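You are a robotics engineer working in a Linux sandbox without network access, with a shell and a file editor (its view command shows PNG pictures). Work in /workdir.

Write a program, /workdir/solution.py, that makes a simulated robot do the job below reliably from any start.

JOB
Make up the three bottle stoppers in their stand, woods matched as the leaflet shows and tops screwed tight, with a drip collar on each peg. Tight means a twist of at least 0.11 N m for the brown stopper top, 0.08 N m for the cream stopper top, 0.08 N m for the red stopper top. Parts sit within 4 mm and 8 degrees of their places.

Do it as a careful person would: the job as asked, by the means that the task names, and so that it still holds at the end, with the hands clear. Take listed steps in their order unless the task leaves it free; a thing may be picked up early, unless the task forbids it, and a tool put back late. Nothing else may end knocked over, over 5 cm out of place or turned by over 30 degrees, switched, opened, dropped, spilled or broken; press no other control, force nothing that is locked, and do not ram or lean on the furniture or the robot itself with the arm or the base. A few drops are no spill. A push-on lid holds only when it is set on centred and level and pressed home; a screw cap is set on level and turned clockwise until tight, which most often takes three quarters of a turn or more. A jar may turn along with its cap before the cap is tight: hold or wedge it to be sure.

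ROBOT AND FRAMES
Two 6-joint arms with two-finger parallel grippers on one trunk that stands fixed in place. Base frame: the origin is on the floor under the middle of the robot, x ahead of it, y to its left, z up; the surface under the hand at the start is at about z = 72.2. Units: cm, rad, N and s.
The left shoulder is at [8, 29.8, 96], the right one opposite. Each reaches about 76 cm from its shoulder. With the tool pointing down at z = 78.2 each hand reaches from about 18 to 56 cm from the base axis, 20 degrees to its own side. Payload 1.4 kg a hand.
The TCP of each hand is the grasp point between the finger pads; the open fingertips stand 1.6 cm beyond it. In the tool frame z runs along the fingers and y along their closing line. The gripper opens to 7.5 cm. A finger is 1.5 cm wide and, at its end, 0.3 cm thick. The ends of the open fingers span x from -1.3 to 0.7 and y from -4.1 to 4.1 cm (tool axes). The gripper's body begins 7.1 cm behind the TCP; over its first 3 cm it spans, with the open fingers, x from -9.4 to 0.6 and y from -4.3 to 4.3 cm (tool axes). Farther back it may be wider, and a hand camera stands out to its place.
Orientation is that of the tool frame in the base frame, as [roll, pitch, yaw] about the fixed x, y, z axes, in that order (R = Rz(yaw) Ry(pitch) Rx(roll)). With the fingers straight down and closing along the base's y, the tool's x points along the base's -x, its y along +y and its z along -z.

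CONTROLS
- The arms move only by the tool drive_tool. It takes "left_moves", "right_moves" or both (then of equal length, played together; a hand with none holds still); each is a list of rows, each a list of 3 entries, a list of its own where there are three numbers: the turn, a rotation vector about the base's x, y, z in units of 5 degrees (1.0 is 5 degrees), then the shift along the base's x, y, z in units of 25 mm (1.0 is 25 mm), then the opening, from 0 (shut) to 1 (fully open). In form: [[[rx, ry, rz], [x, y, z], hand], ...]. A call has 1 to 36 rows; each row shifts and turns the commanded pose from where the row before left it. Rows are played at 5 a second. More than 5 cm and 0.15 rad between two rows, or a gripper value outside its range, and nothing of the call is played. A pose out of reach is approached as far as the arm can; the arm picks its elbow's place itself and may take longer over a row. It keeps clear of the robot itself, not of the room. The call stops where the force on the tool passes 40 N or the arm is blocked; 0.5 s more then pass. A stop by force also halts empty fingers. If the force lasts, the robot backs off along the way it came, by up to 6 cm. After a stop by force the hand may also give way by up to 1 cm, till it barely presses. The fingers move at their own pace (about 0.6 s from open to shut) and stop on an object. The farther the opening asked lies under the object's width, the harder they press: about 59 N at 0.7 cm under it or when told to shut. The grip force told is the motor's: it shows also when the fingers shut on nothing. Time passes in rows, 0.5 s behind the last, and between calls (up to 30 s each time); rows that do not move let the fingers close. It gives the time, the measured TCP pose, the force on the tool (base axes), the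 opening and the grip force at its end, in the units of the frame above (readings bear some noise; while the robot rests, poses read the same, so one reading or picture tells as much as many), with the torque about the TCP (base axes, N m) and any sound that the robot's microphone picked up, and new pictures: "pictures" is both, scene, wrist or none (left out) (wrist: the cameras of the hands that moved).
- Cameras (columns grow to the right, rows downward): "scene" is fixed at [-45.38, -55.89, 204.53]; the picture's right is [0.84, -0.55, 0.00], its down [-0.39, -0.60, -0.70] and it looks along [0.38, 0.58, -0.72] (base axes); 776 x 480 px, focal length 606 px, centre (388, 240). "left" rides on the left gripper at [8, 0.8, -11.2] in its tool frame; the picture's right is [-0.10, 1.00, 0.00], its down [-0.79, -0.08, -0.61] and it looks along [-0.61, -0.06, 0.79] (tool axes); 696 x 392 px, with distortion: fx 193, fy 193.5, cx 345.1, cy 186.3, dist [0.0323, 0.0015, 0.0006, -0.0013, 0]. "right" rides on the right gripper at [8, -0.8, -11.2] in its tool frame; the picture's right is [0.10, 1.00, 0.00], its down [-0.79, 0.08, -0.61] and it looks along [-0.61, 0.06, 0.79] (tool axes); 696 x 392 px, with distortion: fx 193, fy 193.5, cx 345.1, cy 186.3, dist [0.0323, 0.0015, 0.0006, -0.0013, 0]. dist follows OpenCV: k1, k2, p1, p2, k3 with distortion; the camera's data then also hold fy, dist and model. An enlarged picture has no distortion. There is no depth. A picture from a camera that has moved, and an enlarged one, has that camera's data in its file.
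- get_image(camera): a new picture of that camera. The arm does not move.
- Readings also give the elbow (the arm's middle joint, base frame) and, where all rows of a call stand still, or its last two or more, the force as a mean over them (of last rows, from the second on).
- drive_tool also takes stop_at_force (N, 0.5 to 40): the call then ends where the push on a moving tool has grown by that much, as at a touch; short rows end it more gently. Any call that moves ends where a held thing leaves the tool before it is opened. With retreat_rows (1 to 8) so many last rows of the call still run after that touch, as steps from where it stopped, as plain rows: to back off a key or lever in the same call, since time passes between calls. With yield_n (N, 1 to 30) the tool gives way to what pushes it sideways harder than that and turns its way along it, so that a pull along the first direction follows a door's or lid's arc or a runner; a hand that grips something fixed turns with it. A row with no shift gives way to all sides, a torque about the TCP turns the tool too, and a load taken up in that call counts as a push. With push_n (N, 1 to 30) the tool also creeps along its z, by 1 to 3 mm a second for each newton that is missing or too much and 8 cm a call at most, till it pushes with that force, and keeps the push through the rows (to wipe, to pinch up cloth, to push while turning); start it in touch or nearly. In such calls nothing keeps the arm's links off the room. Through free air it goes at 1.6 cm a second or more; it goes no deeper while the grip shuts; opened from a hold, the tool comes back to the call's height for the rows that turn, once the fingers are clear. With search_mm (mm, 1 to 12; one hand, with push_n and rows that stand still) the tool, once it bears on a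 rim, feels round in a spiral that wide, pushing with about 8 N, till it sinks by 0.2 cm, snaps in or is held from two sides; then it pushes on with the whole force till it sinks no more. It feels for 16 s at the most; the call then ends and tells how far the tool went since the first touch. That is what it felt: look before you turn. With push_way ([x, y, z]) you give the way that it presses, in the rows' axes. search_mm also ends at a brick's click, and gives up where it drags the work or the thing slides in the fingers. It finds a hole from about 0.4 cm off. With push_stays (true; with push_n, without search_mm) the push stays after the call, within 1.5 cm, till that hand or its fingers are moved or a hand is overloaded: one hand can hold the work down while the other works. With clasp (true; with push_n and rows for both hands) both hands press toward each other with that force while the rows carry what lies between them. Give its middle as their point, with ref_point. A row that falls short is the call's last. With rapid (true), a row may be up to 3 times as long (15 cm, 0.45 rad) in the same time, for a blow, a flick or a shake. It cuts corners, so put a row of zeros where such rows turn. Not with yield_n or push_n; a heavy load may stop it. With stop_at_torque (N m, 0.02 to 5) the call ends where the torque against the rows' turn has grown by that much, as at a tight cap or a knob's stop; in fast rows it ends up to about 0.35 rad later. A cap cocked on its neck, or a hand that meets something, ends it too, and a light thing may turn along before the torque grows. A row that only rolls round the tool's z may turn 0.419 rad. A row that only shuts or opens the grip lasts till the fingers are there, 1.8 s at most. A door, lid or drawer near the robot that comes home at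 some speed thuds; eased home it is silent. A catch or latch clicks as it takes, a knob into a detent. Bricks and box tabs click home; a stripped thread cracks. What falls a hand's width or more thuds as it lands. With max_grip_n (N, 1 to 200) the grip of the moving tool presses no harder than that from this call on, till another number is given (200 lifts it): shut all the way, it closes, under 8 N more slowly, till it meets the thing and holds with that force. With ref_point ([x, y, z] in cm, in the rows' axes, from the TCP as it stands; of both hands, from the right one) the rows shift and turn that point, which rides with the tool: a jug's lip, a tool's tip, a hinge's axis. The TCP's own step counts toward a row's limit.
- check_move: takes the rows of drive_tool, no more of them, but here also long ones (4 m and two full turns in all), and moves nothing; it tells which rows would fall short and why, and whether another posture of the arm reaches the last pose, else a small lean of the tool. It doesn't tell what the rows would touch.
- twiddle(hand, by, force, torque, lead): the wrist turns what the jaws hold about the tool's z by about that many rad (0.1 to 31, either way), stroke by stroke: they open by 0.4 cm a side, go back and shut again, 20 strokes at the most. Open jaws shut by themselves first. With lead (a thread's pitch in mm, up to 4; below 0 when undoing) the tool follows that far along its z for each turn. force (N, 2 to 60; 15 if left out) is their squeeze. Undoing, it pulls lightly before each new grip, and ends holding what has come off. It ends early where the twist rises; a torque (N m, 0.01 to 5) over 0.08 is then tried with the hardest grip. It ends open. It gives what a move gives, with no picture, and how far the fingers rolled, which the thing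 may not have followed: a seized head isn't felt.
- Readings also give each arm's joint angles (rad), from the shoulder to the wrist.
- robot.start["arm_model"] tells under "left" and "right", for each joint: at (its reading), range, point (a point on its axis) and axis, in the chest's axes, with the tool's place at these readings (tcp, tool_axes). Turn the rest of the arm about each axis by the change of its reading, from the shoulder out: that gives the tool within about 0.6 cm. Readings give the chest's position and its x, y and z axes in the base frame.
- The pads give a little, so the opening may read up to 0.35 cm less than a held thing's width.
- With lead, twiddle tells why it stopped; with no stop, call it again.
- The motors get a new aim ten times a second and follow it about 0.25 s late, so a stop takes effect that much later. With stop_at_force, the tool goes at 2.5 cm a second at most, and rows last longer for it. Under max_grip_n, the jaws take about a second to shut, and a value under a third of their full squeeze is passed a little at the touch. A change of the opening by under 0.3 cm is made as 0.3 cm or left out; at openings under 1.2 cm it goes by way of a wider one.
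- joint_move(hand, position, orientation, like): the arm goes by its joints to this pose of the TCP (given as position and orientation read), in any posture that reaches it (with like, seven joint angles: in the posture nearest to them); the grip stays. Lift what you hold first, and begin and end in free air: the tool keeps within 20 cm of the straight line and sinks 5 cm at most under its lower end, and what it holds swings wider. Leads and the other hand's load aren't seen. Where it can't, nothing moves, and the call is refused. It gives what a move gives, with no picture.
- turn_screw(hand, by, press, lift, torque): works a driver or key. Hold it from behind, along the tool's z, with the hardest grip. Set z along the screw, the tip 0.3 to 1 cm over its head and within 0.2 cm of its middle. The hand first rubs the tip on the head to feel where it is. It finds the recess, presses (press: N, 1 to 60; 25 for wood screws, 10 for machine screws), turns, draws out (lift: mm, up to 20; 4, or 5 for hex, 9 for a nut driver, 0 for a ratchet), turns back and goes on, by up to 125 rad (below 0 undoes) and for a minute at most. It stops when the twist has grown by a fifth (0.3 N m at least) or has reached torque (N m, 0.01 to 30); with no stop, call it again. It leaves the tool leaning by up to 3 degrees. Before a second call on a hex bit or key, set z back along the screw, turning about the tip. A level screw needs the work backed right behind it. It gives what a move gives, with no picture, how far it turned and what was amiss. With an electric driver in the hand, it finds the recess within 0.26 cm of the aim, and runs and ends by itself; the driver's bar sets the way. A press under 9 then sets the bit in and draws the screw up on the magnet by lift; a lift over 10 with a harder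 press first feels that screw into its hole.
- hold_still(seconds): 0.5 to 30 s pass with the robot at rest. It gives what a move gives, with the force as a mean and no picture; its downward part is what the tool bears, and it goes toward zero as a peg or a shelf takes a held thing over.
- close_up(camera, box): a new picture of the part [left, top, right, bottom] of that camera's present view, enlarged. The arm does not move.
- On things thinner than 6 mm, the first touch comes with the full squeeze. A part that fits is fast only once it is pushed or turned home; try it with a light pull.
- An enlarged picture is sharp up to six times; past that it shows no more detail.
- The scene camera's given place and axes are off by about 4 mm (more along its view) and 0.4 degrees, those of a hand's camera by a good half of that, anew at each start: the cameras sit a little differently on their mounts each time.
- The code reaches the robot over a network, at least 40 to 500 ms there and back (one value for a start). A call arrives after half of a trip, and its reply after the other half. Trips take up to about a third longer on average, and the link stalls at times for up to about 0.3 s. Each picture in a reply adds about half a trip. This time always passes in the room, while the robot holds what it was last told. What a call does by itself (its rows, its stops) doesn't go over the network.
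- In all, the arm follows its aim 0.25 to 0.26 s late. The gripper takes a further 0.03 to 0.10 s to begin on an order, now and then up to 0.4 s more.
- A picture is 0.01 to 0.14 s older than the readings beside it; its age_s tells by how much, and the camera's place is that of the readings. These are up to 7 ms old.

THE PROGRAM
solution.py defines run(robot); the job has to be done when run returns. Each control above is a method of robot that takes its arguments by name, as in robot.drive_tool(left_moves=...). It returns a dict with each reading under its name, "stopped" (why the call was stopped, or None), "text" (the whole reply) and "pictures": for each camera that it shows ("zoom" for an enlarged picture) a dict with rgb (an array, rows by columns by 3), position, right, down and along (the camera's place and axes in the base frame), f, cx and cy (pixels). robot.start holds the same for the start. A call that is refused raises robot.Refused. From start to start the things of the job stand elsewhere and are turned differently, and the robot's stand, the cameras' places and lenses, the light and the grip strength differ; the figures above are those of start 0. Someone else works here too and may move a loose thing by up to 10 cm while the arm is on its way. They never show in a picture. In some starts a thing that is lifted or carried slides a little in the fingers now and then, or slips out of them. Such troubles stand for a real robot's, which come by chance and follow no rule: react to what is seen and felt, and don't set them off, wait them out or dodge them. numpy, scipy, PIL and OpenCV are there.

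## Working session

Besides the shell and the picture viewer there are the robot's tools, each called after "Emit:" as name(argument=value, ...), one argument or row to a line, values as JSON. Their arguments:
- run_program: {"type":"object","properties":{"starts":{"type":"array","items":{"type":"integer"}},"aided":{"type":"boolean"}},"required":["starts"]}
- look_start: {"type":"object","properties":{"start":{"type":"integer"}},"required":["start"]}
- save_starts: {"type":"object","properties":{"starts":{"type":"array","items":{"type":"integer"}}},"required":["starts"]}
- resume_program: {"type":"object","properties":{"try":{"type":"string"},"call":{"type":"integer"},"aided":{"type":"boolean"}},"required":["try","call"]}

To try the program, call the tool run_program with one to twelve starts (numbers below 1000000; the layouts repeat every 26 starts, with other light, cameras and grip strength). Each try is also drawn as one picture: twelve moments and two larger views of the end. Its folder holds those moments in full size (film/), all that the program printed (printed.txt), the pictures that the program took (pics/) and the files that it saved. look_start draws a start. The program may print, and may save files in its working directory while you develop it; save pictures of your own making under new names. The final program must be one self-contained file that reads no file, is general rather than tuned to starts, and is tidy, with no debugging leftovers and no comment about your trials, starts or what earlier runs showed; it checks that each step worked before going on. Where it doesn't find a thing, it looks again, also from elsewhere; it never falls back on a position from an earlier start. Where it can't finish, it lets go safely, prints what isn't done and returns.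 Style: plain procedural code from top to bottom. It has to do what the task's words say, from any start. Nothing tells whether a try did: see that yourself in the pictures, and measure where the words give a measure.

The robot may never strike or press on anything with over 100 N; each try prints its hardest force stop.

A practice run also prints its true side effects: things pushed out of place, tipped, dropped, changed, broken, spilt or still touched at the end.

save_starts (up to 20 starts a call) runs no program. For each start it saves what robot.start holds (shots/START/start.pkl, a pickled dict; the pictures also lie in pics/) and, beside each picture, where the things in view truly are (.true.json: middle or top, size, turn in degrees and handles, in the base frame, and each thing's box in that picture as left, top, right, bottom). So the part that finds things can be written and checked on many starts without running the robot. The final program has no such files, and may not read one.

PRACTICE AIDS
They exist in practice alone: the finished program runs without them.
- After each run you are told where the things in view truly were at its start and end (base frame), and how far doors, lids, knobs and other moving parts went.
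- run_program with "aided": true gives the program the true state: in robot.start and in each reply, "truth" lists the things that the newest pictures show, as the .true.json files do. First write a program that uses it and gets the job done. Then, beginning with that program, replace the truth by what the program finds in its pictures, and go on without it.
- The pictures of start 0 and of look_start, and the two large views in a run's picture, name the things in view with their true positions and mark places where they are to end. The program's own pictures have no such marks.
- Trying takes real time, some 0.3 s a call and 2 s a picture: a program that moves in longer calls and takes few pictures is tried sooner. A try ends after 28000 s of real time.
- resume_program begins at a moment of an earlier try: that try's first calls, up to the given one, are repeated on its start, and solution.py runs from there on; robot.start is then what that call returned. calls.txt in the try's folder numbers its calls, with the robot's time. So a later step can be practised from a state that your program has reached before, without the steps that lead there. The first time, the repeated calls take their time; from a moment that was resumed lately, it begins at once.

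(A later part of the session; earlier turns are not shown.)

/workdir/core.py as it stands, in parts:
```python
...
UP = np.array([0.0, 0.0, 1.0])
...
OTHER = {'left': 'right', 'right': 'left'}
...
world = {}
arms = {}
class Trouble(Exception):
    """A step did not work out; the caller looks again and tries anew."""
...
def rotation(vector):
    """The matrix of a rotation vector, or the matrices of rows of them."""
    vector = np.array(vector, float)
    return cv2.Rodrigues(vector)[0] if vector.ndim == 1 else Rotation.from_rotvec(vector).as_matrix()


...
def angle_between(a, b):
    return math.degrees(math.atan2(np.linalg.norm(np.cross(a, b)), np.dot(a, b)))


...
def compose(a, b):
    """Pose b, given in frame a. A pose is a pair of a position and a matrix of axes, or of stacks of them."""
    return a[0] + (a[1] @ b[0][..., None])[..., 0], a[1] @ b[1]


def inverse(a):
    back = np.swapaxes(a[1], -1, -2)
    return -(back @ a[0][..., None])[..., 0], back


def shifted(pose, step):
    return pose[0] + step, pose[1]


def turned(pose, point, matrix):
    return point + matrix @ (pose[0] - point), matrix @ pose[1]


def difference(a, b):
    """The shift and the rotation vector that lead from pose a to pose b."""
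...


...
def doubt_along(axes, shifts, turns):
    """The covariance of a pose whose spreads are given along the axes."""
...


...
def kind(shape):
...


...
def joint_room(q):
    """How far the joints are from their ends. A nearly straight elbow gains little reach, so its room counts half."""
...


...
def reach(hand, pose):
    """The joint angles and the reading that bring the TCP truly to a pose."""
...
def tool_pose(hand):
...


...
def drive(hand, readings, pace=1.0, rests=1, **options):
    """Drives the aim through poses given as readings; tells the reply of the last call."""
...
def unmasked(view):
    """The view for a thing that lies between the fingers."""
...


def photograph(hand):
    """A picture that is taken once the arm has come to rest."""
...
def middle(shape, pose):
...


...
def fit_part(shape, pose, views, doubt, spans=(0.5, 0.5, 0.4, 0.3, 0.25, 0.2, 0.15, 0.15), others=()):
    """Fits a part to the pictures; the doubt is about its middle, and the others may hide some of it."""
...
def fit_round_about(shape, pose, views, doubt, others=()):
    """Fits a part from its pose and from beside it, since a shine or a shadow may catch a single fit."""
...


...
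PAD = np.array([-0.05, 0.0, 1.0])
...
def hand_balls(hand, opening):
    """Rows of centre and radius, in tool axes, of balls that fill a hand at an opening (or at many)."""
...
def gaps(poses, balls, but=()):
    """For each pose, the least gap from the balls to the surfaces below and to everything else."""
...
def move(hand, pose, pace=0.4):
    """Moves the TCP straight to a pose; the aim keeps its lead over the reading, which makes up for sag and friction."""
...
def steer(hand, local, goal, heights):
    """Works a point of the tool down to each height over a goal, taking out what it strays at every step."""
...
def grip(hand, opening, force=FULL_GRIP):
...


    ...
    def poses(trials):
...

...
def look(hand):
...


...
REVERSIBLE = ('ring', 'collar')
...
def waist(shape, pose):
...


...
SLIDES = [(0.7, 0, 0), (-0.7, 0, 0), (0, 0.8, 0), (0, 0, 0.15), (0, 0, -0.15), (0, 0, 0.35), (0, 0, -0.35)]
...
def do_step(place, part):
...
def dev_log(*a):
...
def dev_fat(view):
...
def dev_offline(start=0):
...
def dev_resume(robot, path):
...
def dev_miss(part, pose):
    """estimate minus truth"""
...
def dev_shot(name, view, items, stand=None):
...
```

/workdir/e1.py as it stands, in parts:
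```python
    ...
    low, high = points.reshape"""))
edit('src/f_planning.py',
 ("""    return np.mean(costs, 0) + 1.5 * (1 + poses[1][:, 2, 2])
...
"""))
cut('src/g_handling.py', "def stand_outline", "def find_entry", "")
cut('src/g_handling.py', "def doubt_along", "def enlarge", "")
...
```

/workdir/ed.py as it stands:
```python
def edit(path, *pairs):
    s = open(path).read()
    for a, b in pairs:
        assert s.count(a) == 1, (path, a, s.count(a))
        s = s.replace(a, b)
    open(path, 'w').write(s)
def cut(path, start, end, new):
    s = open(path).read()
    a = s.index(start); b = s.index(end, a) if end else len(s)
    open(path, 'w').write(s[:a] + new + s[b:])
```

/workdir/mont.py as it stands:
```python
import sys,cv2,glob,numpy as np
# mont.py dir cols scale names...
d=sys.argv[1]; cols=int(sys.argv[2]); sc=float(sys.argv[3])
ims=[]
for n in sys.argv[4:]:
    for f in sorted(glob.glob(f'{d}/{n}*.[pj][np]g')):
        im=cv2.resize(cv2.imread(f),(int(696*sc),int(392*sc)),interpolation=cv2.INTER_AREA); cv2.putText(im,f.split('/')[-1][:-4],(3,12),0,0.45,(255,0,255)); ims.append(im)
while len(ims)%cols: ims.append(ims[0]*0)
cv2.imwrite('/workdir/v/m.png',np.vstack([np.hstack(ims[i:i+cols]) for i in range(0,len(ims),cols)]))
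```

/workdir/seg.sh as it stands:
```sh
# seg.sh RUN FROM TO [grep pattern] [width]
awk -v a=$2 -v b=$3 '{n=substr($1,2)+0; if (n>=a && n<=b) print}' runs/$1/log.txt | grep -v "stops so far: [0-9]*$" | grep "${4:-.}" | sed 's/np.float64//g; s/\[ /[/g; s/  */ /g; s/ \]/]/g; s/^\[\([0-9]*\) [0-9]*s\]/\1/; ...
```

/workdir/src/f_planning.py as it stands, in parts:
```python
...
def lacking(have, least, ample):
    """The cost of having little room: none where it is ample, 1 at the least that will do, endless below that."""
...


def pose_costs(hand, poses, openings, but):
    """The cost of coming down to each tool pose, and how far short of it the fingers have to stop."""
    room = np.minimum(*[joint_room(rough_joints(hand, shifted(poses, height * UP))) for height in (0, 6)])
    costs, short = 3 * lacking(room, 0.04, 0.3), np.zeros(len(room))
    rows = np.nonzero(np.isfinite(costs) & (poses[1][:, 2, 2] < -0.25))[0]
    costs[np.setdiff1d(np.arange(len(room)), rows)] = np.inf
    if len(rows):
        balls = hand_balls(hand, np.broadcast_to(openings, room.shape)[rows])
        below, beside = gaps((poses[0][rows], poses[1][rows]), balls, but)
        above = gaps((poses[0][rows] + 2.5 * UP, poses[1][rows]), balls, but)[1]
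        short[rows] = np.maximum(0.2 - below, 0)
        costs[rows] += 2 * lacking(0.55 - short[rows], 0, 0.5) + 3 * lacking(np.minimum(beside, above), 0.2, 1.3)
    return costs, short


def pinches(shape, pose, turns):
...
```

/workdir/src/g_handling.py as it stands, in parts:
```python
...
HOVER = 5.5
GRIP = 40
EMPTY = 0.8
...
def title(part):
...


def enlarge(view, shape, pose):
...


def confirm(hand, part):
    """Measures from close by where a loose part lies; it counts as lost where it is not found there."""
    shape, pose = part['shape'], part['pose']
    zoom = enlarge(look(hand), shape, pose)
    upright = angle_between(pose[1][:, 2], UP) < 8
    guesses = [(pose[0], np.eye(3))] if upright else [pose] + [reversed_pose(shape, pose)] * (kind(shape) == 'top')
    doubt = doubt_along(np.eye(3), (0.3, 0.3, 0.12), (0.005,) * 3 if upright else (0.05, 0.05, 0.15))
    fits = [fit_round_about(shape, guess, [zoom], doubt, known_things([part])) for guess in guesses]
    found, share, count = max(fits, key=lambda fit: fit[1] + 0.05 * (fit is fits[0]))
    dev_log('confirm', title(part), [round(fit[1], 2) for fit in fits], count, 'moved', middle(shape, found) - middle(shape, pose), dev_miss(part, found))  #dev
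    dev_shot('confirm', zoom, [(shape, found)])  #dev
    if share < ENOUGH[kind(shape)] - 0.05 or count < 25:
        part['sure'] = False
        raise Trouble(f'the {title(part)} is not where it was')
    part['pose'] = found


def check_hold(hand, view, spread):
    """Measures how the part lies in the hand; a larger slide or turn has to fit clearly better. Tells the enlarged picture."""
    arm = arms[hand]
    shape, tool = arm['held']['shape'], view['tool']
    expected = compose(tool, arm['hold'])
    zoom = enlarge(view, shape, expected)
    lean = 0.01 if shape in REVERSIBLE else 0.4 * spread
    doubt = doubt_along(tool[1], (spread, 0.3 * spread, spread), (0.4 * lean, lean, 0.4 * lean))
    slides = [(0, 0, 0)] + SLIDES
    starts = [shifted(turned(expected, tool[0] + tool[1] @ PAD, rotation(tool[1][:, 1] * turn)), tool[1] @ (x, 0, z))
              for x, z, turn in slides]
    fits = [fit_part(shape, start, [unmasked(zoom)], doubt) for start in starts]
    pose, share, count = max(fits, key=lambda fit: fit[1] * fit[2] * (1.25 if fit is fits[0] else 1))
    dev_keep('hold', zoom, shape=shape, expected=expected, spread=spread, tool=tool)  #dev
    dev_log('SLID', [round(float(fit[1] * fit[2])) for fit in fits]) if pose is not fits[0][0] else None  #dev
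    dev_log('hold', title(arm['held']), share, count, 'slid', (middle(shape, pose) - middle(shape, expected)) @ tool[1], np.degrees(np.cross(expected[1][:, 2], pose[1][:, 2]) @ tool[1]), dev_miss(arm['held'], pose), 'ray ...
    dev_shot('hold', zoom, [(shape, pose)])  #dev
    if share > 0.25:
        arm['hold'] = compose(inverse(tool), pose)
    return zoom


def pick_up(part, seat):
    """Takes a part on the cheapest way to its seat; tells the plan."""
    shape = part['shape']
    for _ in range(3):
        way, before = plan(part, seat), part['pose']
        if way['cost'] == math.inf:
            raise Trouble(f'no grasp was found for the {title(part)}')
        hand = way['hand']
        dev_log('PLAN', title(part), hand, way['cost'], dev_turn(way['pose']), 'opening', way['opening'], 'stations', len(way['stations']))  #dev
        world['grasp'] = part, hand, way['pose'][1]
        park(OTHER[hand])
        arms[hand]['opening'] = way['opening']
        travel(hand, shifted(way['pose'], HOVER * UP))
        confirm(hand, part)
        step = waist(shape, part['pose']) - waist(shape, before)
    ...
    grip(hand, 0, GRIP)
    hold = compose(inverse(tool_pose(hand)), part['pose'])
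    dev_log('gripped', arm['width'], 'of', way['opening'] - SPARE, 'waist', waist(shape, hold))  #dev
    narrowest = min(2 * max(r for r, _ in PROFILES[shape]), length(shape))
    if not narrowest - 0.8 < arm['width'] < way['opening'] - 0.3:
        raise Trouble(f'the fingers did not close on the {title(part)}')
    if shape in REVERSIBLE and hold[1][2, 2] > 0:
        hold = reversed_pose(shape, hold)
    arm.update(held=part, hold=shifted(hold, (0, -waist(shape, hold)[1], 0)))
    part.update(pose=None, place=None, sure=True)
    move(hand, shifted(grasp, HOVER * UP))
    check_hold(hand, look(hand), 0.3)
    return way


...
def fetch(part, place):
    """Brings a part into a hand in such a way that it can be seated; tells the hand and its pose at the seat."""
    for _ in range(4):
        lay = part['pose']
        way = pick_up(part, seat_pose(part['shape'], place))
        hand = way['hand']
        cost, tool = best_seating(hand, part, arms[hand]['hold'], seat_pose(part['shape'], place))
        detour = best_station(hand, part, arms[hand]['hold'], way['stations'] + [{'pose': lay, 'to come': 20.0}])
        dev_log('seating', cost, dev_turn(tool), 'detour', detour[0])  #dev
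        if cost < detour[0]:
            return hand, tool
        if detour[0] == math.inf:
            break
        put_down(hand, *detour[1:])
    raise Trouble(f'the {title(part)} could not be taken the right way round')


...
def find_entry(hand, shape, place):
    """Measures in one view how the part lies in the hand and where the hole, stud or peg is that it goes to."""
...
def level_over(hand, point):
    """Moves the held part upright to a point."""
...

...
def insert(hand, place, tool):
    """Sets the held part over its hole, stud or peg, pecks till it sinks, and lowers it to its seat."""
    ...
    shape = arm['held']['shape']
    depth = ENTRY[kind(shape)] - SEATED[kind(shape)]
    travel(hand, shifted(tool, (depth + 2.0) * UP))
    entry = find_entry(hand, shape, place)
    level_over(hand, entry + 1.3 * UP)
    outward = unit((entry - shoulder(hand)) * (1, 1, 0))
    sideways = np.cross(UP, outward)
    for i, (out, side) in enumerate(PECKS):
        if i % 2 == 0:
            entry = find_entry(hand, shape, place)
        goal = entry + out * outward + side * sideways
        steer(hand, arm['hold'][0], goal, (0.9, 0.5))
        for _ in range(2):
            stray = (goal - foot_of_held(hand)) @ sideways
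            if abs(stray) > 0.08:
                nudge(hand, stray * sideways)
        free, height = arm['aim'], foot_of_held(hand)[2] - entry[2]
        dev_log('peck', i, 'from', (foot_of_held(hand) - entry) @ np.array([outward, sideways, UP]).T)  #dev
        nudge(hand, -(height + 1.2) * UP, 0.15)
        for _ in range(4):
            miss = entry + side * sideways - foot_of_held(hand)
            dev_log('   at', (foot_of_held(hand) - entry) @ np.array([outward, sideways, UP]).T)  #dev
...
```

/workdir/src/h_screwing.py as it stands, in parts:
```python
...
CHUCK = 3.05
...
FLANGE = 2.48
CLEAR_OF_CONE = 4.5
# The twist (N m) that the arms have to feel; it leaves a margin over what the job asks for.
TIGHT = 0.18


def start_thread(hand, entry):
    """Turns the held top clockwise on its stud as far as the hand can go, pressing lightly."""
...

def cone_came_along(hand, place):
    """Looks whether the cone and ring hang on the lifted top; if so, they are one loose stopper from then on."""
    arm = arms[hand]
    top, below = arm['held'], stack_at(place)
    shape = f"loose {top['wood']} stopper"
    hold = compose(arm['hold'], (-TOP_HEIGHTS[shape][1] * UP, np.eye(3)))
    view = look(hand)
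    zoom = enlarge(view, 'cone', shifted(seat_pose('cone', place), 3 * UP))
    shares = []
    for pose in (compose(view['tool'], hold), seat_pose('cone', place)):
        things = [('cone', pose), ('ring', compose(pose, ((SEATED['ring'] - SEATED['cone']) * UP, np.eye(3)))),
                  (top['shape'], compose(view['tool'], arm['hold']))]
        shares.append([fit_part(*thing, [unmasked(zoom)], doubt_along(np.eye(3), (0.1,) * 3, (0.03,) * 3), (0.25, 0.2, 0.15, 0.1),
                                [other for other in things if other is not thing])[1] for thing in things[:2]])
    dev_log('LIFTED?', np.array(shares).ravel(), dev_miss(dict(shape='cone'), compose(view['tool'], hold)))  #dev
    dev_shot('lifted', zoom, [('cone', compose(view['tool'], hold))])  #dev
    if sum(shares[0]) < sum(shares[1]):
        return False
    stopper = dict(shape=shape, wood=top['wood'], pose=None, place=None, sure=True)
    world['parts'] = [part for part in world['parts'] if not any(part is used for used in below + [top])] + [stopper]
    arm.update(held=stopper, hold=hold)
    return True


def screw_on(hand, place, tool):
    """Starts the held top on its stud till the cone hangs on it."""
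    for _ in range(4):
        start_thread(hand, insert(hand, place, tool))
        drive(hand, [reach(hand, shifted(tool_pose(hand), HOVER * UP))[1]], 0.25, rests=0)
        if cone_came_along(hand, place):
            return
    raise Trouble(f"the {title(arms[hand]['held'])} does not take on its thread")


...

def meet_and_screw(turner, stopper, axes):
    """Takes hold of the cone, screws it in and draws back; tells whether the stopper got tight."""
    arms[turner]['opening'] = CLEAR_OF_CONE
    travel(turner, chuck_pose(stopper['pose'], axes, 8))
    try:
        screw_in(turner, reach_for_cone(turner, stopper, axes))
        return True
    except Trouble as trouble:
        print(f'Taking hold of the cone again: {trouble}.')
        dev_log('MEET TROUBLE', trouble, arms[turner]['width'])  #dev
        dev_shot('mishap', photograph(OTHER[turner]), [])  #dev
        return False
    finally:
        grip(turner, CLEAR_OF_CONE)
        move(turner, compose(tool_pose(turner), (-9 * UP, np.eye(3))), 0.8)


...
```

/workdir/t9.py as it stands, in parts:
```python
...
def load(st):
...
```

```bash
cd /workdir && cat > /tmp/e.py <<'EOF'
from ed import *
edit('src/h_screwing.py',
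("""CLEAR_OF_CONE = 4.5
""", """CLEAR_OF_CONE = 4.5
CLEAR_OF_TOP = 4.8
# Where a top's waist has to lie, in tool axes, so that a twist does not work it out of the fingers.
DEEP = np.array([-0.2, 0.0, 0.7])
"""),
("""def cone_came_along(hand, place):""", '''def regrip(hand, pose):
    """Takes the held top anew, deep between the pads, while something else bears it at a pose."""
    arm = arms[hand]
    shape = arm['held']['shape']
    grip(hand, CLEAR_OF_TOP)
    steer(hand, DEEP, waist(shape, pose), (0, 0))
    grip(hand, 0, GRIP)
    dev_log('REGRIP', waist(shape, arm['hold']), '->', waist(shape, compose(inverse(tool_pose(hand)), pose)), arm['width'])  #dev
    if arm['width'] < EMPTY:
        raise Trouble(f"the fingers did not close on the {title(arm['held'])}")
    arm['hold'] = centred(shape, compose(inverse(tool_pose(hand)), pose))


def cone_came_along(hand, place):'''),
("""    for _ in range(4):
        start_thread(hand, insert(hand, place, tool))
""", """    arm = arms[hand]
    for _ in range(4):
        start_thread(hand, insert(hand, place, tool))
        if np.linalg.norm(waist(arm['held']['shape'], arm['hold']) - DEEP) > 0.6:
            regrip(hand, compose(tool_pose(hand), arm['hold']))
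"""),
("""    raise Trouble(f"the {title(arms[hand]['held'])} does not take on its thread")""", """    raise Trouble(f"the {title(arm['held'])} does not take on its thread")"""),
("""def meet_and_screw(turner, stopper, axes):""", '''def take_back(holder, stopper):
    """Takes the top again if it has left the holding hand while the other hand has the cone."""
    turner, shape = OTHER[holder], stopper['shape']
    grip(holder, 0)
    if arms[turner]['opening'] == 0 and arms[holder]['width'] < EMPTY < arms[turner]['width']:
        grip(holder, CLEAR_OF_TOP)
        pose = compose(tool_pose(turner), (-CHUCK * UP, np.eye(3)))
        zoom = unmasked(enlarge(look(holder), shape, pose))
        seen, share, _ = fit_round_about(shape, pose, [zoom], doubt_along(np.eye(3), (0.3,) * 3, (0.03,) * 3))
        dev_log('TAKE BACK', share, difference(pose, seen), dev_miss(stopper, seen))  #dev
        dev_shot('back', zoom, [(shape, seen)])  #dev
        regrip(holder, seen if share > 0.3 else pose)


def meet_and_screw(turner, stopper, axes):'''),
("""        dev_shot('mishap', photograph(OTHER[turner]), [])  #dev
""", """        dev_shot('mishap', photograph(OTHER[turner]), [])  #dev
        take_back(OTHER[turner], stopper)
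"""),
("""    for _ in range(3):
        if arm['width'] < EMPTY:
""", """    for _ in range(3):
        grip(holder, 0)
        if arm['width'] < EMPTY:
"""),
)
edit('src/g_handling.py',
("""def pick_up(part, seat):""", '''def centred(shape, hold):
    """How a part lies in the hand once the fingers have pushed it into their middle."""
    return shifted(hold, (0, -waist(shape, hold)[1], 0))


def pick_up(part, seat):'''),
("arm.update(held=part, hold=shifted(hold, (0, -waist(shape, hold)[1], 0)))", "arm.update(held=part, hold=centred(shape, hold))"))
open('exp17.py', 'w').write('''
_regrip = regrip
def run(robot):
    global regrip
    dev_resume(robot, sorted(__import__('glob').glob('/workdir/runs/035_start12/s0260*'))[0])
    def first(hand, pose):
        if arms[hand]['held']['shape'].startswith('loose'): _regrip(hand, pose)
    regrip = first
    part = [p for p in world['parts'] if p['shape'] == 'brown top'][0]
    do_step('left', part)
''')
EOF
python /tmp/e.py && python build.py exp17.py; ls runs/035_start12/s026*
```

```text
DUPLICATE run
runs/035_start12/s0260_cream_ring.pkl
```

Emit:
resume_program(
  try="035_start12",
  call=260,
  aided=true,
)

```text
start 12: the program crashed; ended at 379 s after 119 calls; force stops 0; side effects: sp top0 is still touched; picture: runs/036_start12/film.png
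truly, at the start (base frame, cm): steel stopper cone middle [46.6, 44.8, 77.3], turned -10.0 degrees; cream spacer ring middle [44.9, 35.0, 74.2], turned 80.0 degrees; steel stopper cone middle [56.4, 40.3, 77.3], turned 30.0 degrees; red spacer ring middle [54.3, 45.5, 74.2], turned -132.0 degrees; steel stopper cone middle [59.0, 34.8, 77.3], turned -18.0 degrees; brown spacer ring middle [50.0, 38.5, 74.2], turned 159.0 degrees; wide drip collar middle [49.6, -31.8, 74.1], turned -100.0 degrees; wide drip collar middle [64.3, -4.6, 74.1], turned -40.0 degrees; brown stopper top middle [49.7, -19.9, 75.1], turned 136.0 degrees; cream stopper top middle [38.3, 9.2, 75.1], turned 71.0 degrees; red stopper top middle [58.4, -28.9, 75.2], turned 104.0 degrees; stopper parts board middle [47.5, 9.0, 74.8], turned -90.0 degrees; walnut stopper stand middle [53.5, 9.0, 76.7], turned -90.0 degrees
truly, at the end (base frame, cm): steel stopper cone middle [53.6, 9.1, 77.7], turned 10.0 degrees; cream spacer ring middle [53.6, 14.9, 79.8], turned 75.0 degrees; steel stopper cone middle [53.6, 3.2, 77.7], turned -48.0 degrees; red spacer ring middle [53.6, 9.1, 79.8], turned -152.0 degrees; steel stopper cone middle [53.5, 14.8, 77.7], turned -10.0 degrees; brown spacer ring middle [53.6, 3.2, 79.8], turned 140.0 degrees; wide drip collar middle [49.6, -31.8, 74.1], turned -101.0 degrees; wide drip collar middle [64.4, -4.6, 74.1], turned -40.0 degrees; brown stopper top middle [53.5, 14.9, 85.6], turned -120.0 degrees; cream stopper top middle [38.3, 9.2, 75.1], turned 71.0 degrees; red stopper top middle [58.4, -28.9, 75.2], turned 104.0 degrees; walnut stopper stand middle [53.5, 9.0, 76.7], turned -90.0 degrees; stopper parts board middle [47.5, 9.0, 74.8], turned -90.0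 degrees; stopper set leaflet middle [80.6, 14.4, 85.5], turned -94.0 degrees
Traceback (most recent call last):
  File "solution.py", line 2462, in run
    do_step('left', part)
    ~~~~~~~^^^^^^^^^^^^^^
  File "solution.py", line 2178, in do_step
    screw_on(hand, place, tool)
    ~~~~~~~~^^^^^^^^^^^^^^^^^^^
  File "solution.py", line 1978, in screw_on
    start_thread(hand, insert(hand, place, tool))
                       ~~~~~~^^^^^^^^^^^^^^^^^^^
  File "solution.py", line 1858, in insert
    raise Trouble(f"the {title(arm['held'])} does not go on")
<run_path>.Trouble: the brown top does not go on
```

```bash
cd /workdir && sh seg.sh 036_start12 260 400 'PLAN\|hold\|gripped\|seating\|peck\| at \|entry' 130 | head -64; python mont.py runs/036_start12 3 0.55 z027 z028
```

```text
260 PLAN brown top right 2.88 h-100 l-11 c28 opening 5.06 stations 0
268 gripped 3.36 of 3.56 waist [-.17 -.21 1.53]
271 hold brown top .67 52 slid [-.02 .04 .3] [1.18 2.39 -2.24] err [.17 .22 -.31] tilt 73.8/74 ray [.44 -.3 -.84]
271 seating .79 h72 l62 detour 2.7
274 hold brown top .57 71 slid [.72 -. -1.01] [1.32 6.94 -2.62] err [-.47 -1.09 -.32] tilt 7.9/1 ray [.26 .96 -.13]
275 entry .84 16 [.03 .01 .05] nominal [.04 -.07 -.06]
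278 hold brown top .38 69 slid [-.58 -.06 .59] [-.61 -.96 1.44] err [.13 -.63 -.2] tilt 1.5/7 ray [.25 .97 .02]
279 entry .72 14 [.04 -. -.02] nominal [.33 -.16 -.14]
283 peck 0 from [-.18 -.04 .27]
284 at [.33 -.06 .05]
285 at [.19 -.01 .03]
286 at [.01 .02 -.03]
287 at [-.11 -.04 -.02]
292 peck 1 from [.05 -.01 1.33]
293 at [.65 -.05 .06]
294 at [.64 . .07]
295 at [.36 -.16 .05]
296 at [.25 .04 .04]
300 hold brown top .51 54 slid [-.32 .04 .11] [-.34 -3.18 .72] err [-.07 -.14 -.12] tilt 4.6/7 ray [.25 .97 .03]
301 entry .62 14 [-.02 .01 -.01] nominal [.03 -.01 -.11]
303 peck 2 from [.05 -.1 1.19]
304 at [.42 -.14 .17]
305 at [.43 -.23 .24]
306 at [.24 -.19 .2]
307 at [-.08 -.23 .28]
312 peck 3 from [-.07 .13 .97]
313 at [.55 -.02 .23]
314 at [.51 .08 .28]
315 at [.11 .05 .15]
316 at [-.01 .19 .18]
320 hold brown top .57 50 slid [.2 -.02 .09] [-.03 -1.36 .07] err [.04 -.13 -.07] tilt 5.8/7 ray [.25 .97 .02]
321 entry .78 15 [-.02 .01 -.05] nominal [.08 -.03 -.09]
324 peck 4 from [.09 -.07 .57]
325 at [.54 -.01 .01]
326 at [.48 -.07 .06]
327 at [.06 -.14 .02]
328 at [.02 -.03 -.08]
332 peck 5 from [-.21 .03 .88]
333 at [.15 -.08 -.08]
334 at [.2 .01 -.01]
335 at [-. -.03 -.1]
336 at [-.01 .06 -.15]
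340 hold brown top .57 50 slid [-.1 -.02 .04] [-.08 -.15 .16] err [-.04 -.11 -.18] tilt 6.1/7 ray [.26 .97 .03]
341 entry .47 14 [.04 -. -.01] nominal [.08 -.02 -.1]
343 peck 6 from [.04 -.27 .5]
344 at [.39 -.22 .13]
345 at [.27 -.16 .06]
346 at [.05 -.26 .03]
347 at [-. -.22 -.]
352 peck 7 from [.13 .31 1.33]
353 at [.49 .38 .11]
354 at [.52 .33 .16]
355 at [.24 .4 .14]
356 at [.02 .09 .02]
360 hold brown top .55 50 slid [.05 .02 -.01] [.12 -.09 -.23] err [-.04 -.06 -.12] tilt 6.0/7 ray [.25 .97 .02]
361 entry .45 14 [-.04 .01 -.05] nominal [.04 -. -.07]
363 peck 8 from [.03 -.08 .46]
364 at [.49 -.16 -.02]
365 at [.46 -.17 .02]
366 at [.15 -.2 -.04]
367 at [.01 -.15 .01]
373 peck 9 from [.22 .16 1.23]
374 at [.67 .19 .08]
375 at [.63 .14 .07]
```

View /workdir/v/m.png

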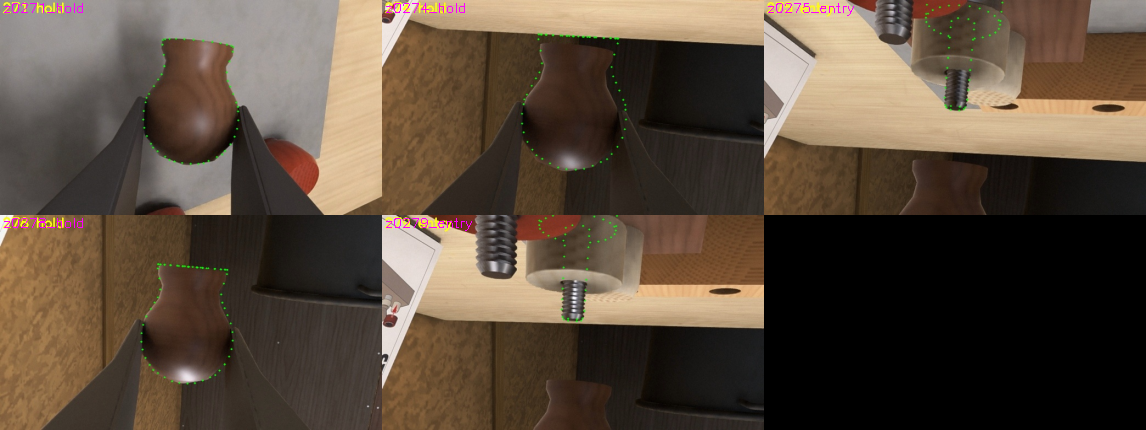

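```bash
cd /workdir && cat > t21.py <<'EOF'
from core import *
from core import _dev
import pickle, glob
from multiprocessing import Pool
def one(f):
    d = pickle.load(open(f, 'rb'))
    if not d['truth']: return None
    shape, expected, spread, tool = d['shape'], d['expected'], d['spread'], d['tool']; zoom = dev_fat(d['view'])
    lean = 0.01 if shape in REVERSIBLE else 0.4 * spread
    doubt = doubt_along(tool[1], (spread, 0.3 * spread, spread), (0.4 * lean, lean, 0.4 * lean))
    starts = [shifted(turned(expected, tool[0] + tool[1] @ PAD, rotation(tool[1][:, 1] * turn)), tool[1] @ (x, 0, z)) for x, z, turn in [(0, 0, 0)] + SLIDES]
    fits = [fit_part(shape, s, [unmasked(zoom)], doubt) for s in starts]
    sh = 'cone' if kind(shape) == 'stopper' else shape
    T = [t for t in d['truth'] if t['name'].split()[-1] == kind(sh)]
    if not T: return None
    t = min(T, key=lambda t: np.linalg.norm(t['c'] - middle(sh, expected)))
    def err(p): return np.linalg.norm(middle(sh, p) - t['c']), abs((lambda a: min(abs(a - t['tilt']), abs(180 - a - t['tilt'])))(angle_between(p[1][:, 2], UP)))
    return f, shape, err(expected), [(s, c, *err(p), np.linalg.norm(middle(shape, p) - middle(shape, expected)), angle_between(p[1][:, 2], expected[1][:, 2])) for p, s, c in fits]
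if __name__ == '__main__':
    dev_offline(0)
    with Pool(2) as P: R = [r for r in P.map(one, sorted(glob.glob('runs/03[1356]_start*/k*_hold.pkl')), 20) if r]
    pickle.dump(R, open('holds.pkl', 'wb')); print(len(R))
EOF
export OMP_NUM_THREADS=1; python build.py; time python t21.py
```

```text
1165
real	1m52.500s
user	3m30.206s
sys	0m3.601s
```

```bash
cd /workdir && cat > t22.py <<'EOF'
import pickle, numpy as np
R = pickle.load(open('holds.pkl', 'rb'))
rules = {
 'first': lambda F: 0,
 'now': lambda F: np.argmax([f[0]*f[1]*(1.25 if i == 0 else 1) for i, f in enumerate(F)]),
 'min': lambda F: np.argmax([f[0]*min(f[1], F[0][1])*(1.25 if i == 0 else 1) for i, f in enumerate(F)]),
 'min1.15': lambda F: np.argmax([f[0]*min(f[1], F[0][1])*(1.15 if i == 0 else 1) for i, f in enumerate(F)]),
 'pen': lambda F: np.argmax([f[0]*min(f[1], F[0][1])/(1+0.25*f[4]+0.015*f[5])*(1.05 if i == 0 else 1) for i, f in enumerate(F)]),
 'pen2': lambda F: np.argmax([f[0]*min(f[1], F[0][1])/(1+0.15*f[4]+0.01*f[5])*(1.1 if i == 0 else 1) for i, f in enumerate(F)]),
}
R = [r for r in R if r[2][0] < 2.5]
for n, rule in rules.items():
    E = np.array([r[3][rule(r[3])][2:4] for r in R])
    print(n, len(E), 'mean', E.mean(0).round(3), 'pos>.5', (E[:, 0] > .5).sum(), '>.7', (E[:, 0] > .7).sum(), 'tilt>3', (E[:, 1] > 3).sum(), '>5', (E[:, 1] > 5).sum())
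print('expected off:', sum(r[2][0] > .6 or r[2][1] > 5 for r in R))
for r in R:
    f = r[3][rules['pen2'](r[3])]; g = r[3][rules['now'](r[3])]
    if f[2] > .6 or f[3] > 4 or g[2] > .6 or g[3] > 4: print(r[0][5:-9], r[1], np.round(r[2], 1), 'pen', np.round(f[:4], 2), 'now', np.round(g[:4], 2), 'best', np.round(min(r[3], key=lambda f: f[2] + f[3] / 10)[:4], 2))
EOF
python t22.py | sed 's/  */ /g'
```

```text
first 1161 mean [0.164 1.027] pos>.5 16 >.7 5 tilt>3 36 >5 24
now 1161 mean [0.162 0.96 ] pos>.5 10 >.7 3 tilt>3 26 >5 16
min 1161 mean [0.161 0.931] pos>.5 10 >.7 3 tilt>3 22 >5 13
min1.15 1161 mean [0.159 0.91 ] pos>.5 6 >.7 1 tilt>3 19 >5 9
pen 1161 mean [0.159 0.894] pos>.5 8 >.7 3 tilt>3 18 >5 8
pen2 1161 mean [0.16 0.906] pos>.5 8 >.7 3 tilt>3 19 >5 9
expected off: 25
031_start14/k0092 cone [0.2 0.5] pen [ 0.47 136. 0.22 0.24] now [ 0.42 138. 0.25 6.67] best [ 0.47 136. 0.22 0.24]
031_start14/k0096 cone [0.3 6.8] pen [ 0.46 136. 0.28 2.91] now [ 0.4 138. 0.46 6.34] best [ 0.46 136. 0.28 2.91]
031_start16/k0463 loose red stopper [1.1 1.2] pen [ 0.47 194. 0.97 0.43] now [ 0.47 194. 0.97 0.43] best [ 0.47 194. 0.97 0.43]
031_start17/k0170 cone [0.4 1.9] pen [ 0.43 140. 0.23 0.85] now [ 0.37 138. 0.58 8.98] best [ 0.43 140. 0.23 0.85]
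031_start17/k0173 cone [0.8 6.6] pen [ 0.37 140. 0.76 5.61] now [ 0.37 140. 0.76 5.61] best [ 0.46 140. 0.15 0.95]
031_start17/k0177 cone [ 0.7 10.4] pen [ 0.42 140. 0.74 9.87] now [ 0.42 140. 0.74 9.87] best [4.90e-01 1.40e+02 4.00e-02 1.28e+00]
031_start25/k0167 cone [0.2 0.9] pen [ 0.47 136. 0.17 0.69] now [ 0.39 138. 0.34 5.99] best [ 0.47 136. 0.17 0.69]
031_start25/k0664 red top [0.2 0.5] pen [ 0.59 66. 0.09 2.14] now [ 0.49 64. 0.21 7.51] best [ 0.59 66. 0.09 2.14]
033_start10/k0520 brown top [0.2 5.2] pen [ 0.7 36. 0.16 1.37] now [ 0.7 46. 0.21 9.96] best [ 0.73 38. 0.16 0.57]
033_start3/k0318 cone [0.3 1. ] pen [ 0.51 140. 0.2 1.41] now [ 0.41 138. 0.58 8.75] best [ 0.51 140. 0.2 1.41]
033_start3/k0321 cone [0.7 7.3] pen [ 0.43 138. 0.63 6.08] now [5.40e-01 1.40e+02 9.00e-02 1.13e+00] best [5.30e-01 1.40e+02 1.00e-01 1.05e+00]
033_start9/k0252 brown top [0.2 1.2] pen [ 0.84 38. 0.18 6.46] now [ 0.84 38. 0.18 6.46] best [ 0.77 46. 0.25 3.08]
035_start13/k0312 brown top [0.1 0.9] pen [ 0.55 50. 0.12 0.32] now [ 0.55 71. 0.42 6.93] best [ 0.54 50. 0.09 0.21]
035_start18/k0625 collar [0.1 0.8] pen [ 0.5 107. 0.2 3.53] now [ 0.49 121. 0.38 16.2 ] best [ 0.43 107. 0.19 0.56]
035_start19/k0219 ring [0.2 0.2] pen [ 0.5 62. 0.24 8.78] now [ 0.42 62. 0.5 0.65] best [ 0.42 62. 0.49 0.67]
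035_start21/k0115 cone [0.2 1.3] pen [ 0.44 138. 0.27 6.5 ] now [ 0.44 138. 0.27 6.5 ] best [ 0.44 138. 0.17 5.31]
035_start21/k0122 cone [0.3 5.5] pen [ 0.43 138. 0.22 5.24] now [ 0.43 138. 0.22 5.24] best [ 0.43 138. 0.19 4.72]
035_start22/k0262 brown top [0.2 1.9] pen [ 0.67 46. 0.27 10.37] now [ 0.67 46. 0.27 10.37] best [ 0.74 38. 0.15 1.9 ]
035_start23/k0291 cream top [0.7 0.4] pen [ 0.81 42. 0.65 0.29] now [ 0.81 42. 0.65 0.29] best [ 0.81 42. 0.65 0.29]
036_start12/k0278 brown top [1.4 6.5] pen [ 0.37 69. 0.69 5.58] now [ 0.37 69. 0.69 5.58] best [ 0.53 50. 0.48 0.34]
```

```bash
cd /workdir && cat > /tmp/e.py <<'EOF'
from ed import *
edit('src/g_handling.py',
("key=lambda fit: fit[1] * fit[2] * (1.25 if fit is fits[0] else 1))", "key=lambda fit: fit[1] * min(fit[2], fits[0][2]) * (1.15 if fit is fits[0] else 1))"),
("""        if i % 2 == 0:
            entry = find_entry(hand, shape, place)
""", """        if i % 2 == 0:
            entry = find_entry(hand, shape, place)
            if angle_between(compose(tool_pose(hand), arm['hold'])[1][:, 2], UP) > 2.5:
                dev_log('  relevel', angle_between(compose(tool_pose(hand), arm['hold'])[1][:, 2], UP))  #dev
                level_over(hand, entry + 1.3 * UP)
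"""))
EOF
python /tmp/e.py && python build.py exp17.py
```

```text
DUPLICATE run
```

Emit:
resume_program(
  try="035_start12",
  call=260,
  aided=true,
)

```text
start 12: the program crashed; ended at 291 s after 12 calls; force stops 0; side effects: none; picture: runs/037_start12/film.png
truly, at the start (base frame, cm): steel stopper cone middle [46.6, 44.8, 77.3], turned -10.0 degrees; cream spacer ring middle [44.9, 35.0, 74.2], turned 80.0 degrees; steel stopper cone middle [56.4, 40.3, 77.3], turned 30.0 degrees; red spacer ring middle [54.3, 45.5, 74.2], turned -132.0 degrees; steel stopper cone middle [59.0, 34.8, 77.3], turned -18.0 degrees; brown spacer ring middle [50.0, 38.5, 74.2], turned 159.0 degrees; wide drip collar middle [49.6, -31.8, 74.1], turned -100.0 degrees; wide drip collar middle [64.3, -4.6, 74.1], turned -40.0 degrees; brown stopper top middle [49.7, -19.9, 75.1], turned 136.0 degrees; cream stopper top middle [38.3, 9.2, 75.1], turned 71.0 degrees; red stopper top middle [58.4, -28.9, 75.2], turned 104.0 degrees; stopper parts board middle [47.5, 9.0, 74.8], turned -90.0 degrees; walnut stopper stand middle [53.5, 9.0, 76.7], turned -90.0 degrees
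truly, at the end (base frame, cm): steel stopper cone middle [53.6, 9.1, 77.7], turned 10.0 degrees; cream spacer ring middle [53.6, 14.7, 79.8], turned 81.0 degrees; steel stopper cone middle [53.6, 3.2, 77.7], turned -48.0 degrees; red spacer ring middle [53.6, 9.1, 79.8], turned -152.0 degrees; steel stopper cone middle [53.6, 14.8, 77.7], turned -17.0 degrees; brown spacer ring middle [53.6, 3.2, 79.8], turned 140.0 degrees; wide drip collar middle [49.6, -31.8, 74.1], turned -101.0 degrees; wide drip collar middle [64.3, -4.6, 74.1], turned -40.0 degrees; brown stopper top middle [40.8, -16.8, 75.1], turned -141.0 degrees; cream stopper top middle [38.3, 9.2, 75.1], turned 71.0 degrees; red stopper top middle [58.4, -28.9, 75.2], turned 104.0 degrees; walnut stopper stand middle [53.5, 9.0, 76.7], turned -90.0 degrees; stopper parts board middle [47.5, 9.0, 74.8], turned -90.0 degrees; stopper set leaflet middle [80.6, 14.4, 85.5], turned -94.0 degrees
Traceback (most recent call last):
  File "solution.py", line 2465, in run
    do_step('left', part)
    ~~~~~~~^^^^^^^^^^^^^^
  File "solution.py", line 2181, in do_step
    screw_on(hand, place, tool)
    ~~~~~~~~^^^^^^^^^^^^^^^^^^^
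  File "solution.py", line 1981, in screw_on
    start_thread(hand, insert(hand, place, tool))
                       ~~~~~~^^^^^^^^^^^^^^^^^^^
  File "solution.py", line 1833, in insert
    travel(hand, shifted(tool, (depth + 2.0) * UP))
    ~~~~~~^^^^^^^^^^^^^^^^^^^^^^^^^^^^^^^^^^^^^^^^^
  File "solution.py", line 1214, in travel
    travel_to_joints(hand, q)
    ~~~~~~~~~~~~~~~~^^^^^^^^^
  File "solution.py", line 1206, in travel_to_joints
    drive(hand, readings)
    ~~~~~^^^^^^^^^^^^^^^^
  File "solution.py", line 390, in drive
    raise Trouble(f"the {hand} arm was stopped: {reply['stopped']}")
<run_path>.Trouble: the right arm was stopped: stopped in row 13 (right hand): the held thing left the tool; the commanded pose is now the measured one
```

```bash
cd /workdir && cat > /tmp/e.py <<'EOF'
from ed import *
edit('src/f_planning.py',
("""        costs[rows] += 2 * lacking(0.55 - short[rows], 0, 0.5) + 3 * lacking(np.minimum(beside, above), 0.2, 1.3)
    return costs, short
""", """        costs[rows] += 2 * lacking(0.55 - short[rows], 0, 0.5) + 3 * lacking(np.minimum(beside, above), 0.2, 1.3)
    by_the_tips = np.maximum(-short * poses[1][:, 2, 2] - 0.1, 0)
    return costs + 35 * by_the_tips ** 2, short
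"""))
edit('src/g_handling.py',
("""    part['sure'] = False
    move(hand, shifted(grasp, 2.8 * UP))
""", """    deeper = shifted(grasp, 0.3 * grasp[1][:, 2])
    if kind(shape) in ('top', 'stopper') and min(gaps(deeper, hand_balls(hand, way['opening']), [part])) > 0.4:
        grasp = deeper if joint_room(reach(hand, deeper)[0]) > 0.1 else grasp
    part['sure'] = False
    move(hand, shifted(grasp, 2.8 * UP))
"""))
open('exp17.py', 'w').write('''
_take = take_flange
def run(robot):
    global take_flange
    dev_resume(robot, sorted(__import__('glob').glob('/workdir/runs/035_start12/s0260*'))[0])
    count = [0]
    def sabotage(turner, grasp, angle, force):
        out = _take(turner, grasp, angle, force)
        count[0] += 1
        if count[0] == 2:
            h = OTHER[turner]
            grip(h, 4.5); move(h, compose(tool_pose(h), (-1.8 * UP, np.eye(3)))); move(h, shifted(tool_pose(h), -1.0 * grasp[1][:, 2] * -1)); grip(h, 0)
            raise Trouble('sabotage')
        return out
    take_flange = sabotage
    DEEP[2] = 0.7
    global screw_on
    def screw_on(hand, place, tool):
        start_thread(hand, insert(hand, place, tool))
        regrip(hand, compose(tool_pose(hand), arms[hand]['hold']))
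        drive(hand, [reach(hand, shifted(tool_pose(hand), HOVER * UP))[1]], 0.25, rests=0)
        assert cone_came_along(hand, place)
    part = [p for p in world['parts'] if p['shape'] == 'brown top'][0]
    do_step('left', part)
''')
EOF
python /tmp/e.py && python build.py exp17.py
```

```text
DUPLICATE run
```

Emit:
resume_program(
  try="035_start12",
  call=260,
  aided=true,
)

```text
start 12: the program ran to its end; ended at 525 s after 204 calls; force stops 0; side effects: none; picture: runs/038_start12/film.png
truly, at the start (base frame, cm): steel stopper cone middle [46.6, 44.8, 77.3], turned -10.0 degrees; cream spacer ring middle [44.9, 35.0, 74.2], turned 80.0 degrees; steel stopper cone middle [56.4, 40.3, 77.3], turned 30.0 degrees; red spacer ring middle [54.3, 45.5, 74.2], turned -132.0 degrees; steel stopper cone middle [59.0, 34.8, 77.3], turned -18.0 degrees; brown spacer ring middle [50.0, 38.5, 74.2], turned 159.0 degrees; wide drip collar middle [49.6, -31.8, 74.1], turned -100.0 degrees; wide drip collar middle [64.3, -4.6, 74.1], turned -40.0 degrees; brown stopper top middle [49.7, -19.9, 75.1], turned 136.0 degrees; cream stopper top middle [38.3, 9.2, 75.1], turned 71.0 degrees; red stopper top middle [58.4, -28.9, 75.2], turned 104.0 degrees; stopper parts board middle [47.5, 9.0, 74.8], turned -90.0 degrees; walnut stopper stand middle [53.5, 9.0, 76.7], turned -90.0 degrees
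truly, at the end (base frame, cm): steel stopper cone middle [53.6, 9.0, 77.7], turned 11.0 degrees; cream spacer ring middle [53.6, 14.8, 79.8], turned 99.0 degrees; steel stopper cone middle [53.5, 3.2, 77.7], turned -51.0 degrees; red spacer ring middle [53.6, 9.0, 79.8], turned -164.0 degrees; steel stopper cone middle [53.6, 14.8, 77.7], turned 48.0 degrees; brown spacer ring middle [53.5, 3.2, 79.8], turned 140.0 degrees; wide drip collar middle [49.6, -31.8, 74.1], turned -101.0 degrees; wide drip collar middle [64.4, -4.6, 74.1], turned -40.0 degrees; brown stopper top middle [53.6, 14.8, 82.8], turned -33.0 degrees; cream stopper top middle [38.3, 9.2, 75.1], turned 71.0 degrees; red stopper top middle [58.4, -28.9, 75.2], turned 104.0 degrees; walnut stopper stand middle [53.6, 9.0, 76.7], turned -90.0 degrees; stopper parts board middle [47.5, 9.0, 74.8], turned -90.0 degrees; stopper set leaflet middle [80.6, 14.4, 85.5], turned -94.0 degrees
Taking hold of the cone again: sabotage.
Taking hold of the cone again: the right arm was stopped: stopped in row 8 (right hand): the held thing left the tool; the commanded pose is now the measured one.
```

```bash
cd /workdir && sh seg.sh 038_start12 260 500 'PLAN\|hold\|gripped\|seating\|peck\|REGRIP\|BACK\|TROU\|TIGHT\|SEATED\|LIFT\|call' 150
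```

```text
260 PLAN brown top right 3.1 h65 l40 opening 5.08 stations 350
268 gripped 3.34 of 3.58 waist [-.06 -.32 .66]
271 hold brown top .82 34 slid [-.01 .05 .2] [.53 .06 .35] err [.13 .2 .05] tilt 73.2/76 ray [.36 .89 -.28]
271 seating inf h-179 l-34 detour 3.1
279 PLAN brown top left .1 h-17 l20 opening 4.98 stations 0
287 gripped 3.36 of 3.48 waist [-.24 -.02 .38]
290 hold brown top .58 64 slid [.26 .01 -.29] [-.24 -.64 .09] err [-.06 .04 .17] tilt .8/1 ray [.67 -.26 -.7]
290 seating .11 h13 l19 detour 2.0
293 hold brown top .58 64 slid [.08 -.07 -.03] [.12 -.27 -.04] err [-.2 -.03 .16] tilt .5/1 ray [.71 .11 -.7]
297 hold brown top .58 62 slid [-.09 .02 -.05] [-.38 .04 .13] err [-.14 -. .17] tilt .6/2 ray [.7 .1 -.71]
300 peck 0 from [.03 -.01 .65]
308 peck 1 from [.16 .06 .53]
316 hold brown top .6 64 slid [-.05 .06 .08] [.49 1.73 -.19] err [-.01 .07 .15] tilt 1.8/3 ray [.7 .1 -.71]
319 peck 2 from [-.1 -.06 .71]
327 REGRIP [-.05 .02 .1] -> [-.27 .05 .52] 3.36
330 LIFTED? [.46 .57 .15 .12] err [-.2 -.18 .14] tilt 1.8/0
335 hold loose brown stopper .5 176 slid [.25 .21 -.19] [-1.4 -2.97 .53] err [.14 .25 -.21] tilt 9.1/90 ray [.35 -.93 .12]
357 MEET TROUBLE sabotage 2.35
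362 TAKE BACK .52 [-.25 .12 .13 -. . -.04] err [.05 -.15 -.13] tilt 9.1/90
366 REGRIP [.18 .1 .27] -> [-.28 -. .64] 3.42
371 hold loose brown stopper .49 184 slid [-.01 .08 -.27] [-.42 -2.34 .19] err [.18 .06 -.16] tilt 89.9/90 ray [.34 -.93 .12]
415 call drive_tool {} STOPPED stopped in row 8 (right hand): the held thing left the tool; the commanded pose is now the measured one
415 MEET TROUBLE the right arm was stopped: stopped in row 8 (right hand): the held thing left the tool; the commanded pose is now the measured one .0
422 hold loose brown stopper .46 180 slid [-.08 .03 .04] [-.28 -1.9 .14] err [.26 -.32 -.14] tilt 89.2/89 ray [.34 -.93 .1]
446 hold tight brown stopper .54 188 slid [.22 -.02 -.08] [.18 4.03 -.16] err [-.08 .13 -.12] tilt 89.2/89 ray [.33 -.94 .09]
446 TIGHT? [(.45571393978542235), (.4514658190525038)]
449 hold tight brown stopper .59 188 slid [-.07 -.05 .13] [.25 .72 -.11] err [-.13 -.04 .01] tilt 1.9/2 ray [.52 -.13 -.84]
453 hold tight brown stopper .6 188 slid [. -. .05] [. .15 -.] err [-.08 -.07 .06] tilt 1.0/1 ray [.53 -.14 -.83]
457 peck 0 from [-.13 .04 .46]
464 SEATED? tight brown stopper left [(.54), (.54), (.53), (.26), (.21)] 119 [.03 . .03] .33 err [-.1 -. .05] tilt .0/0
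```

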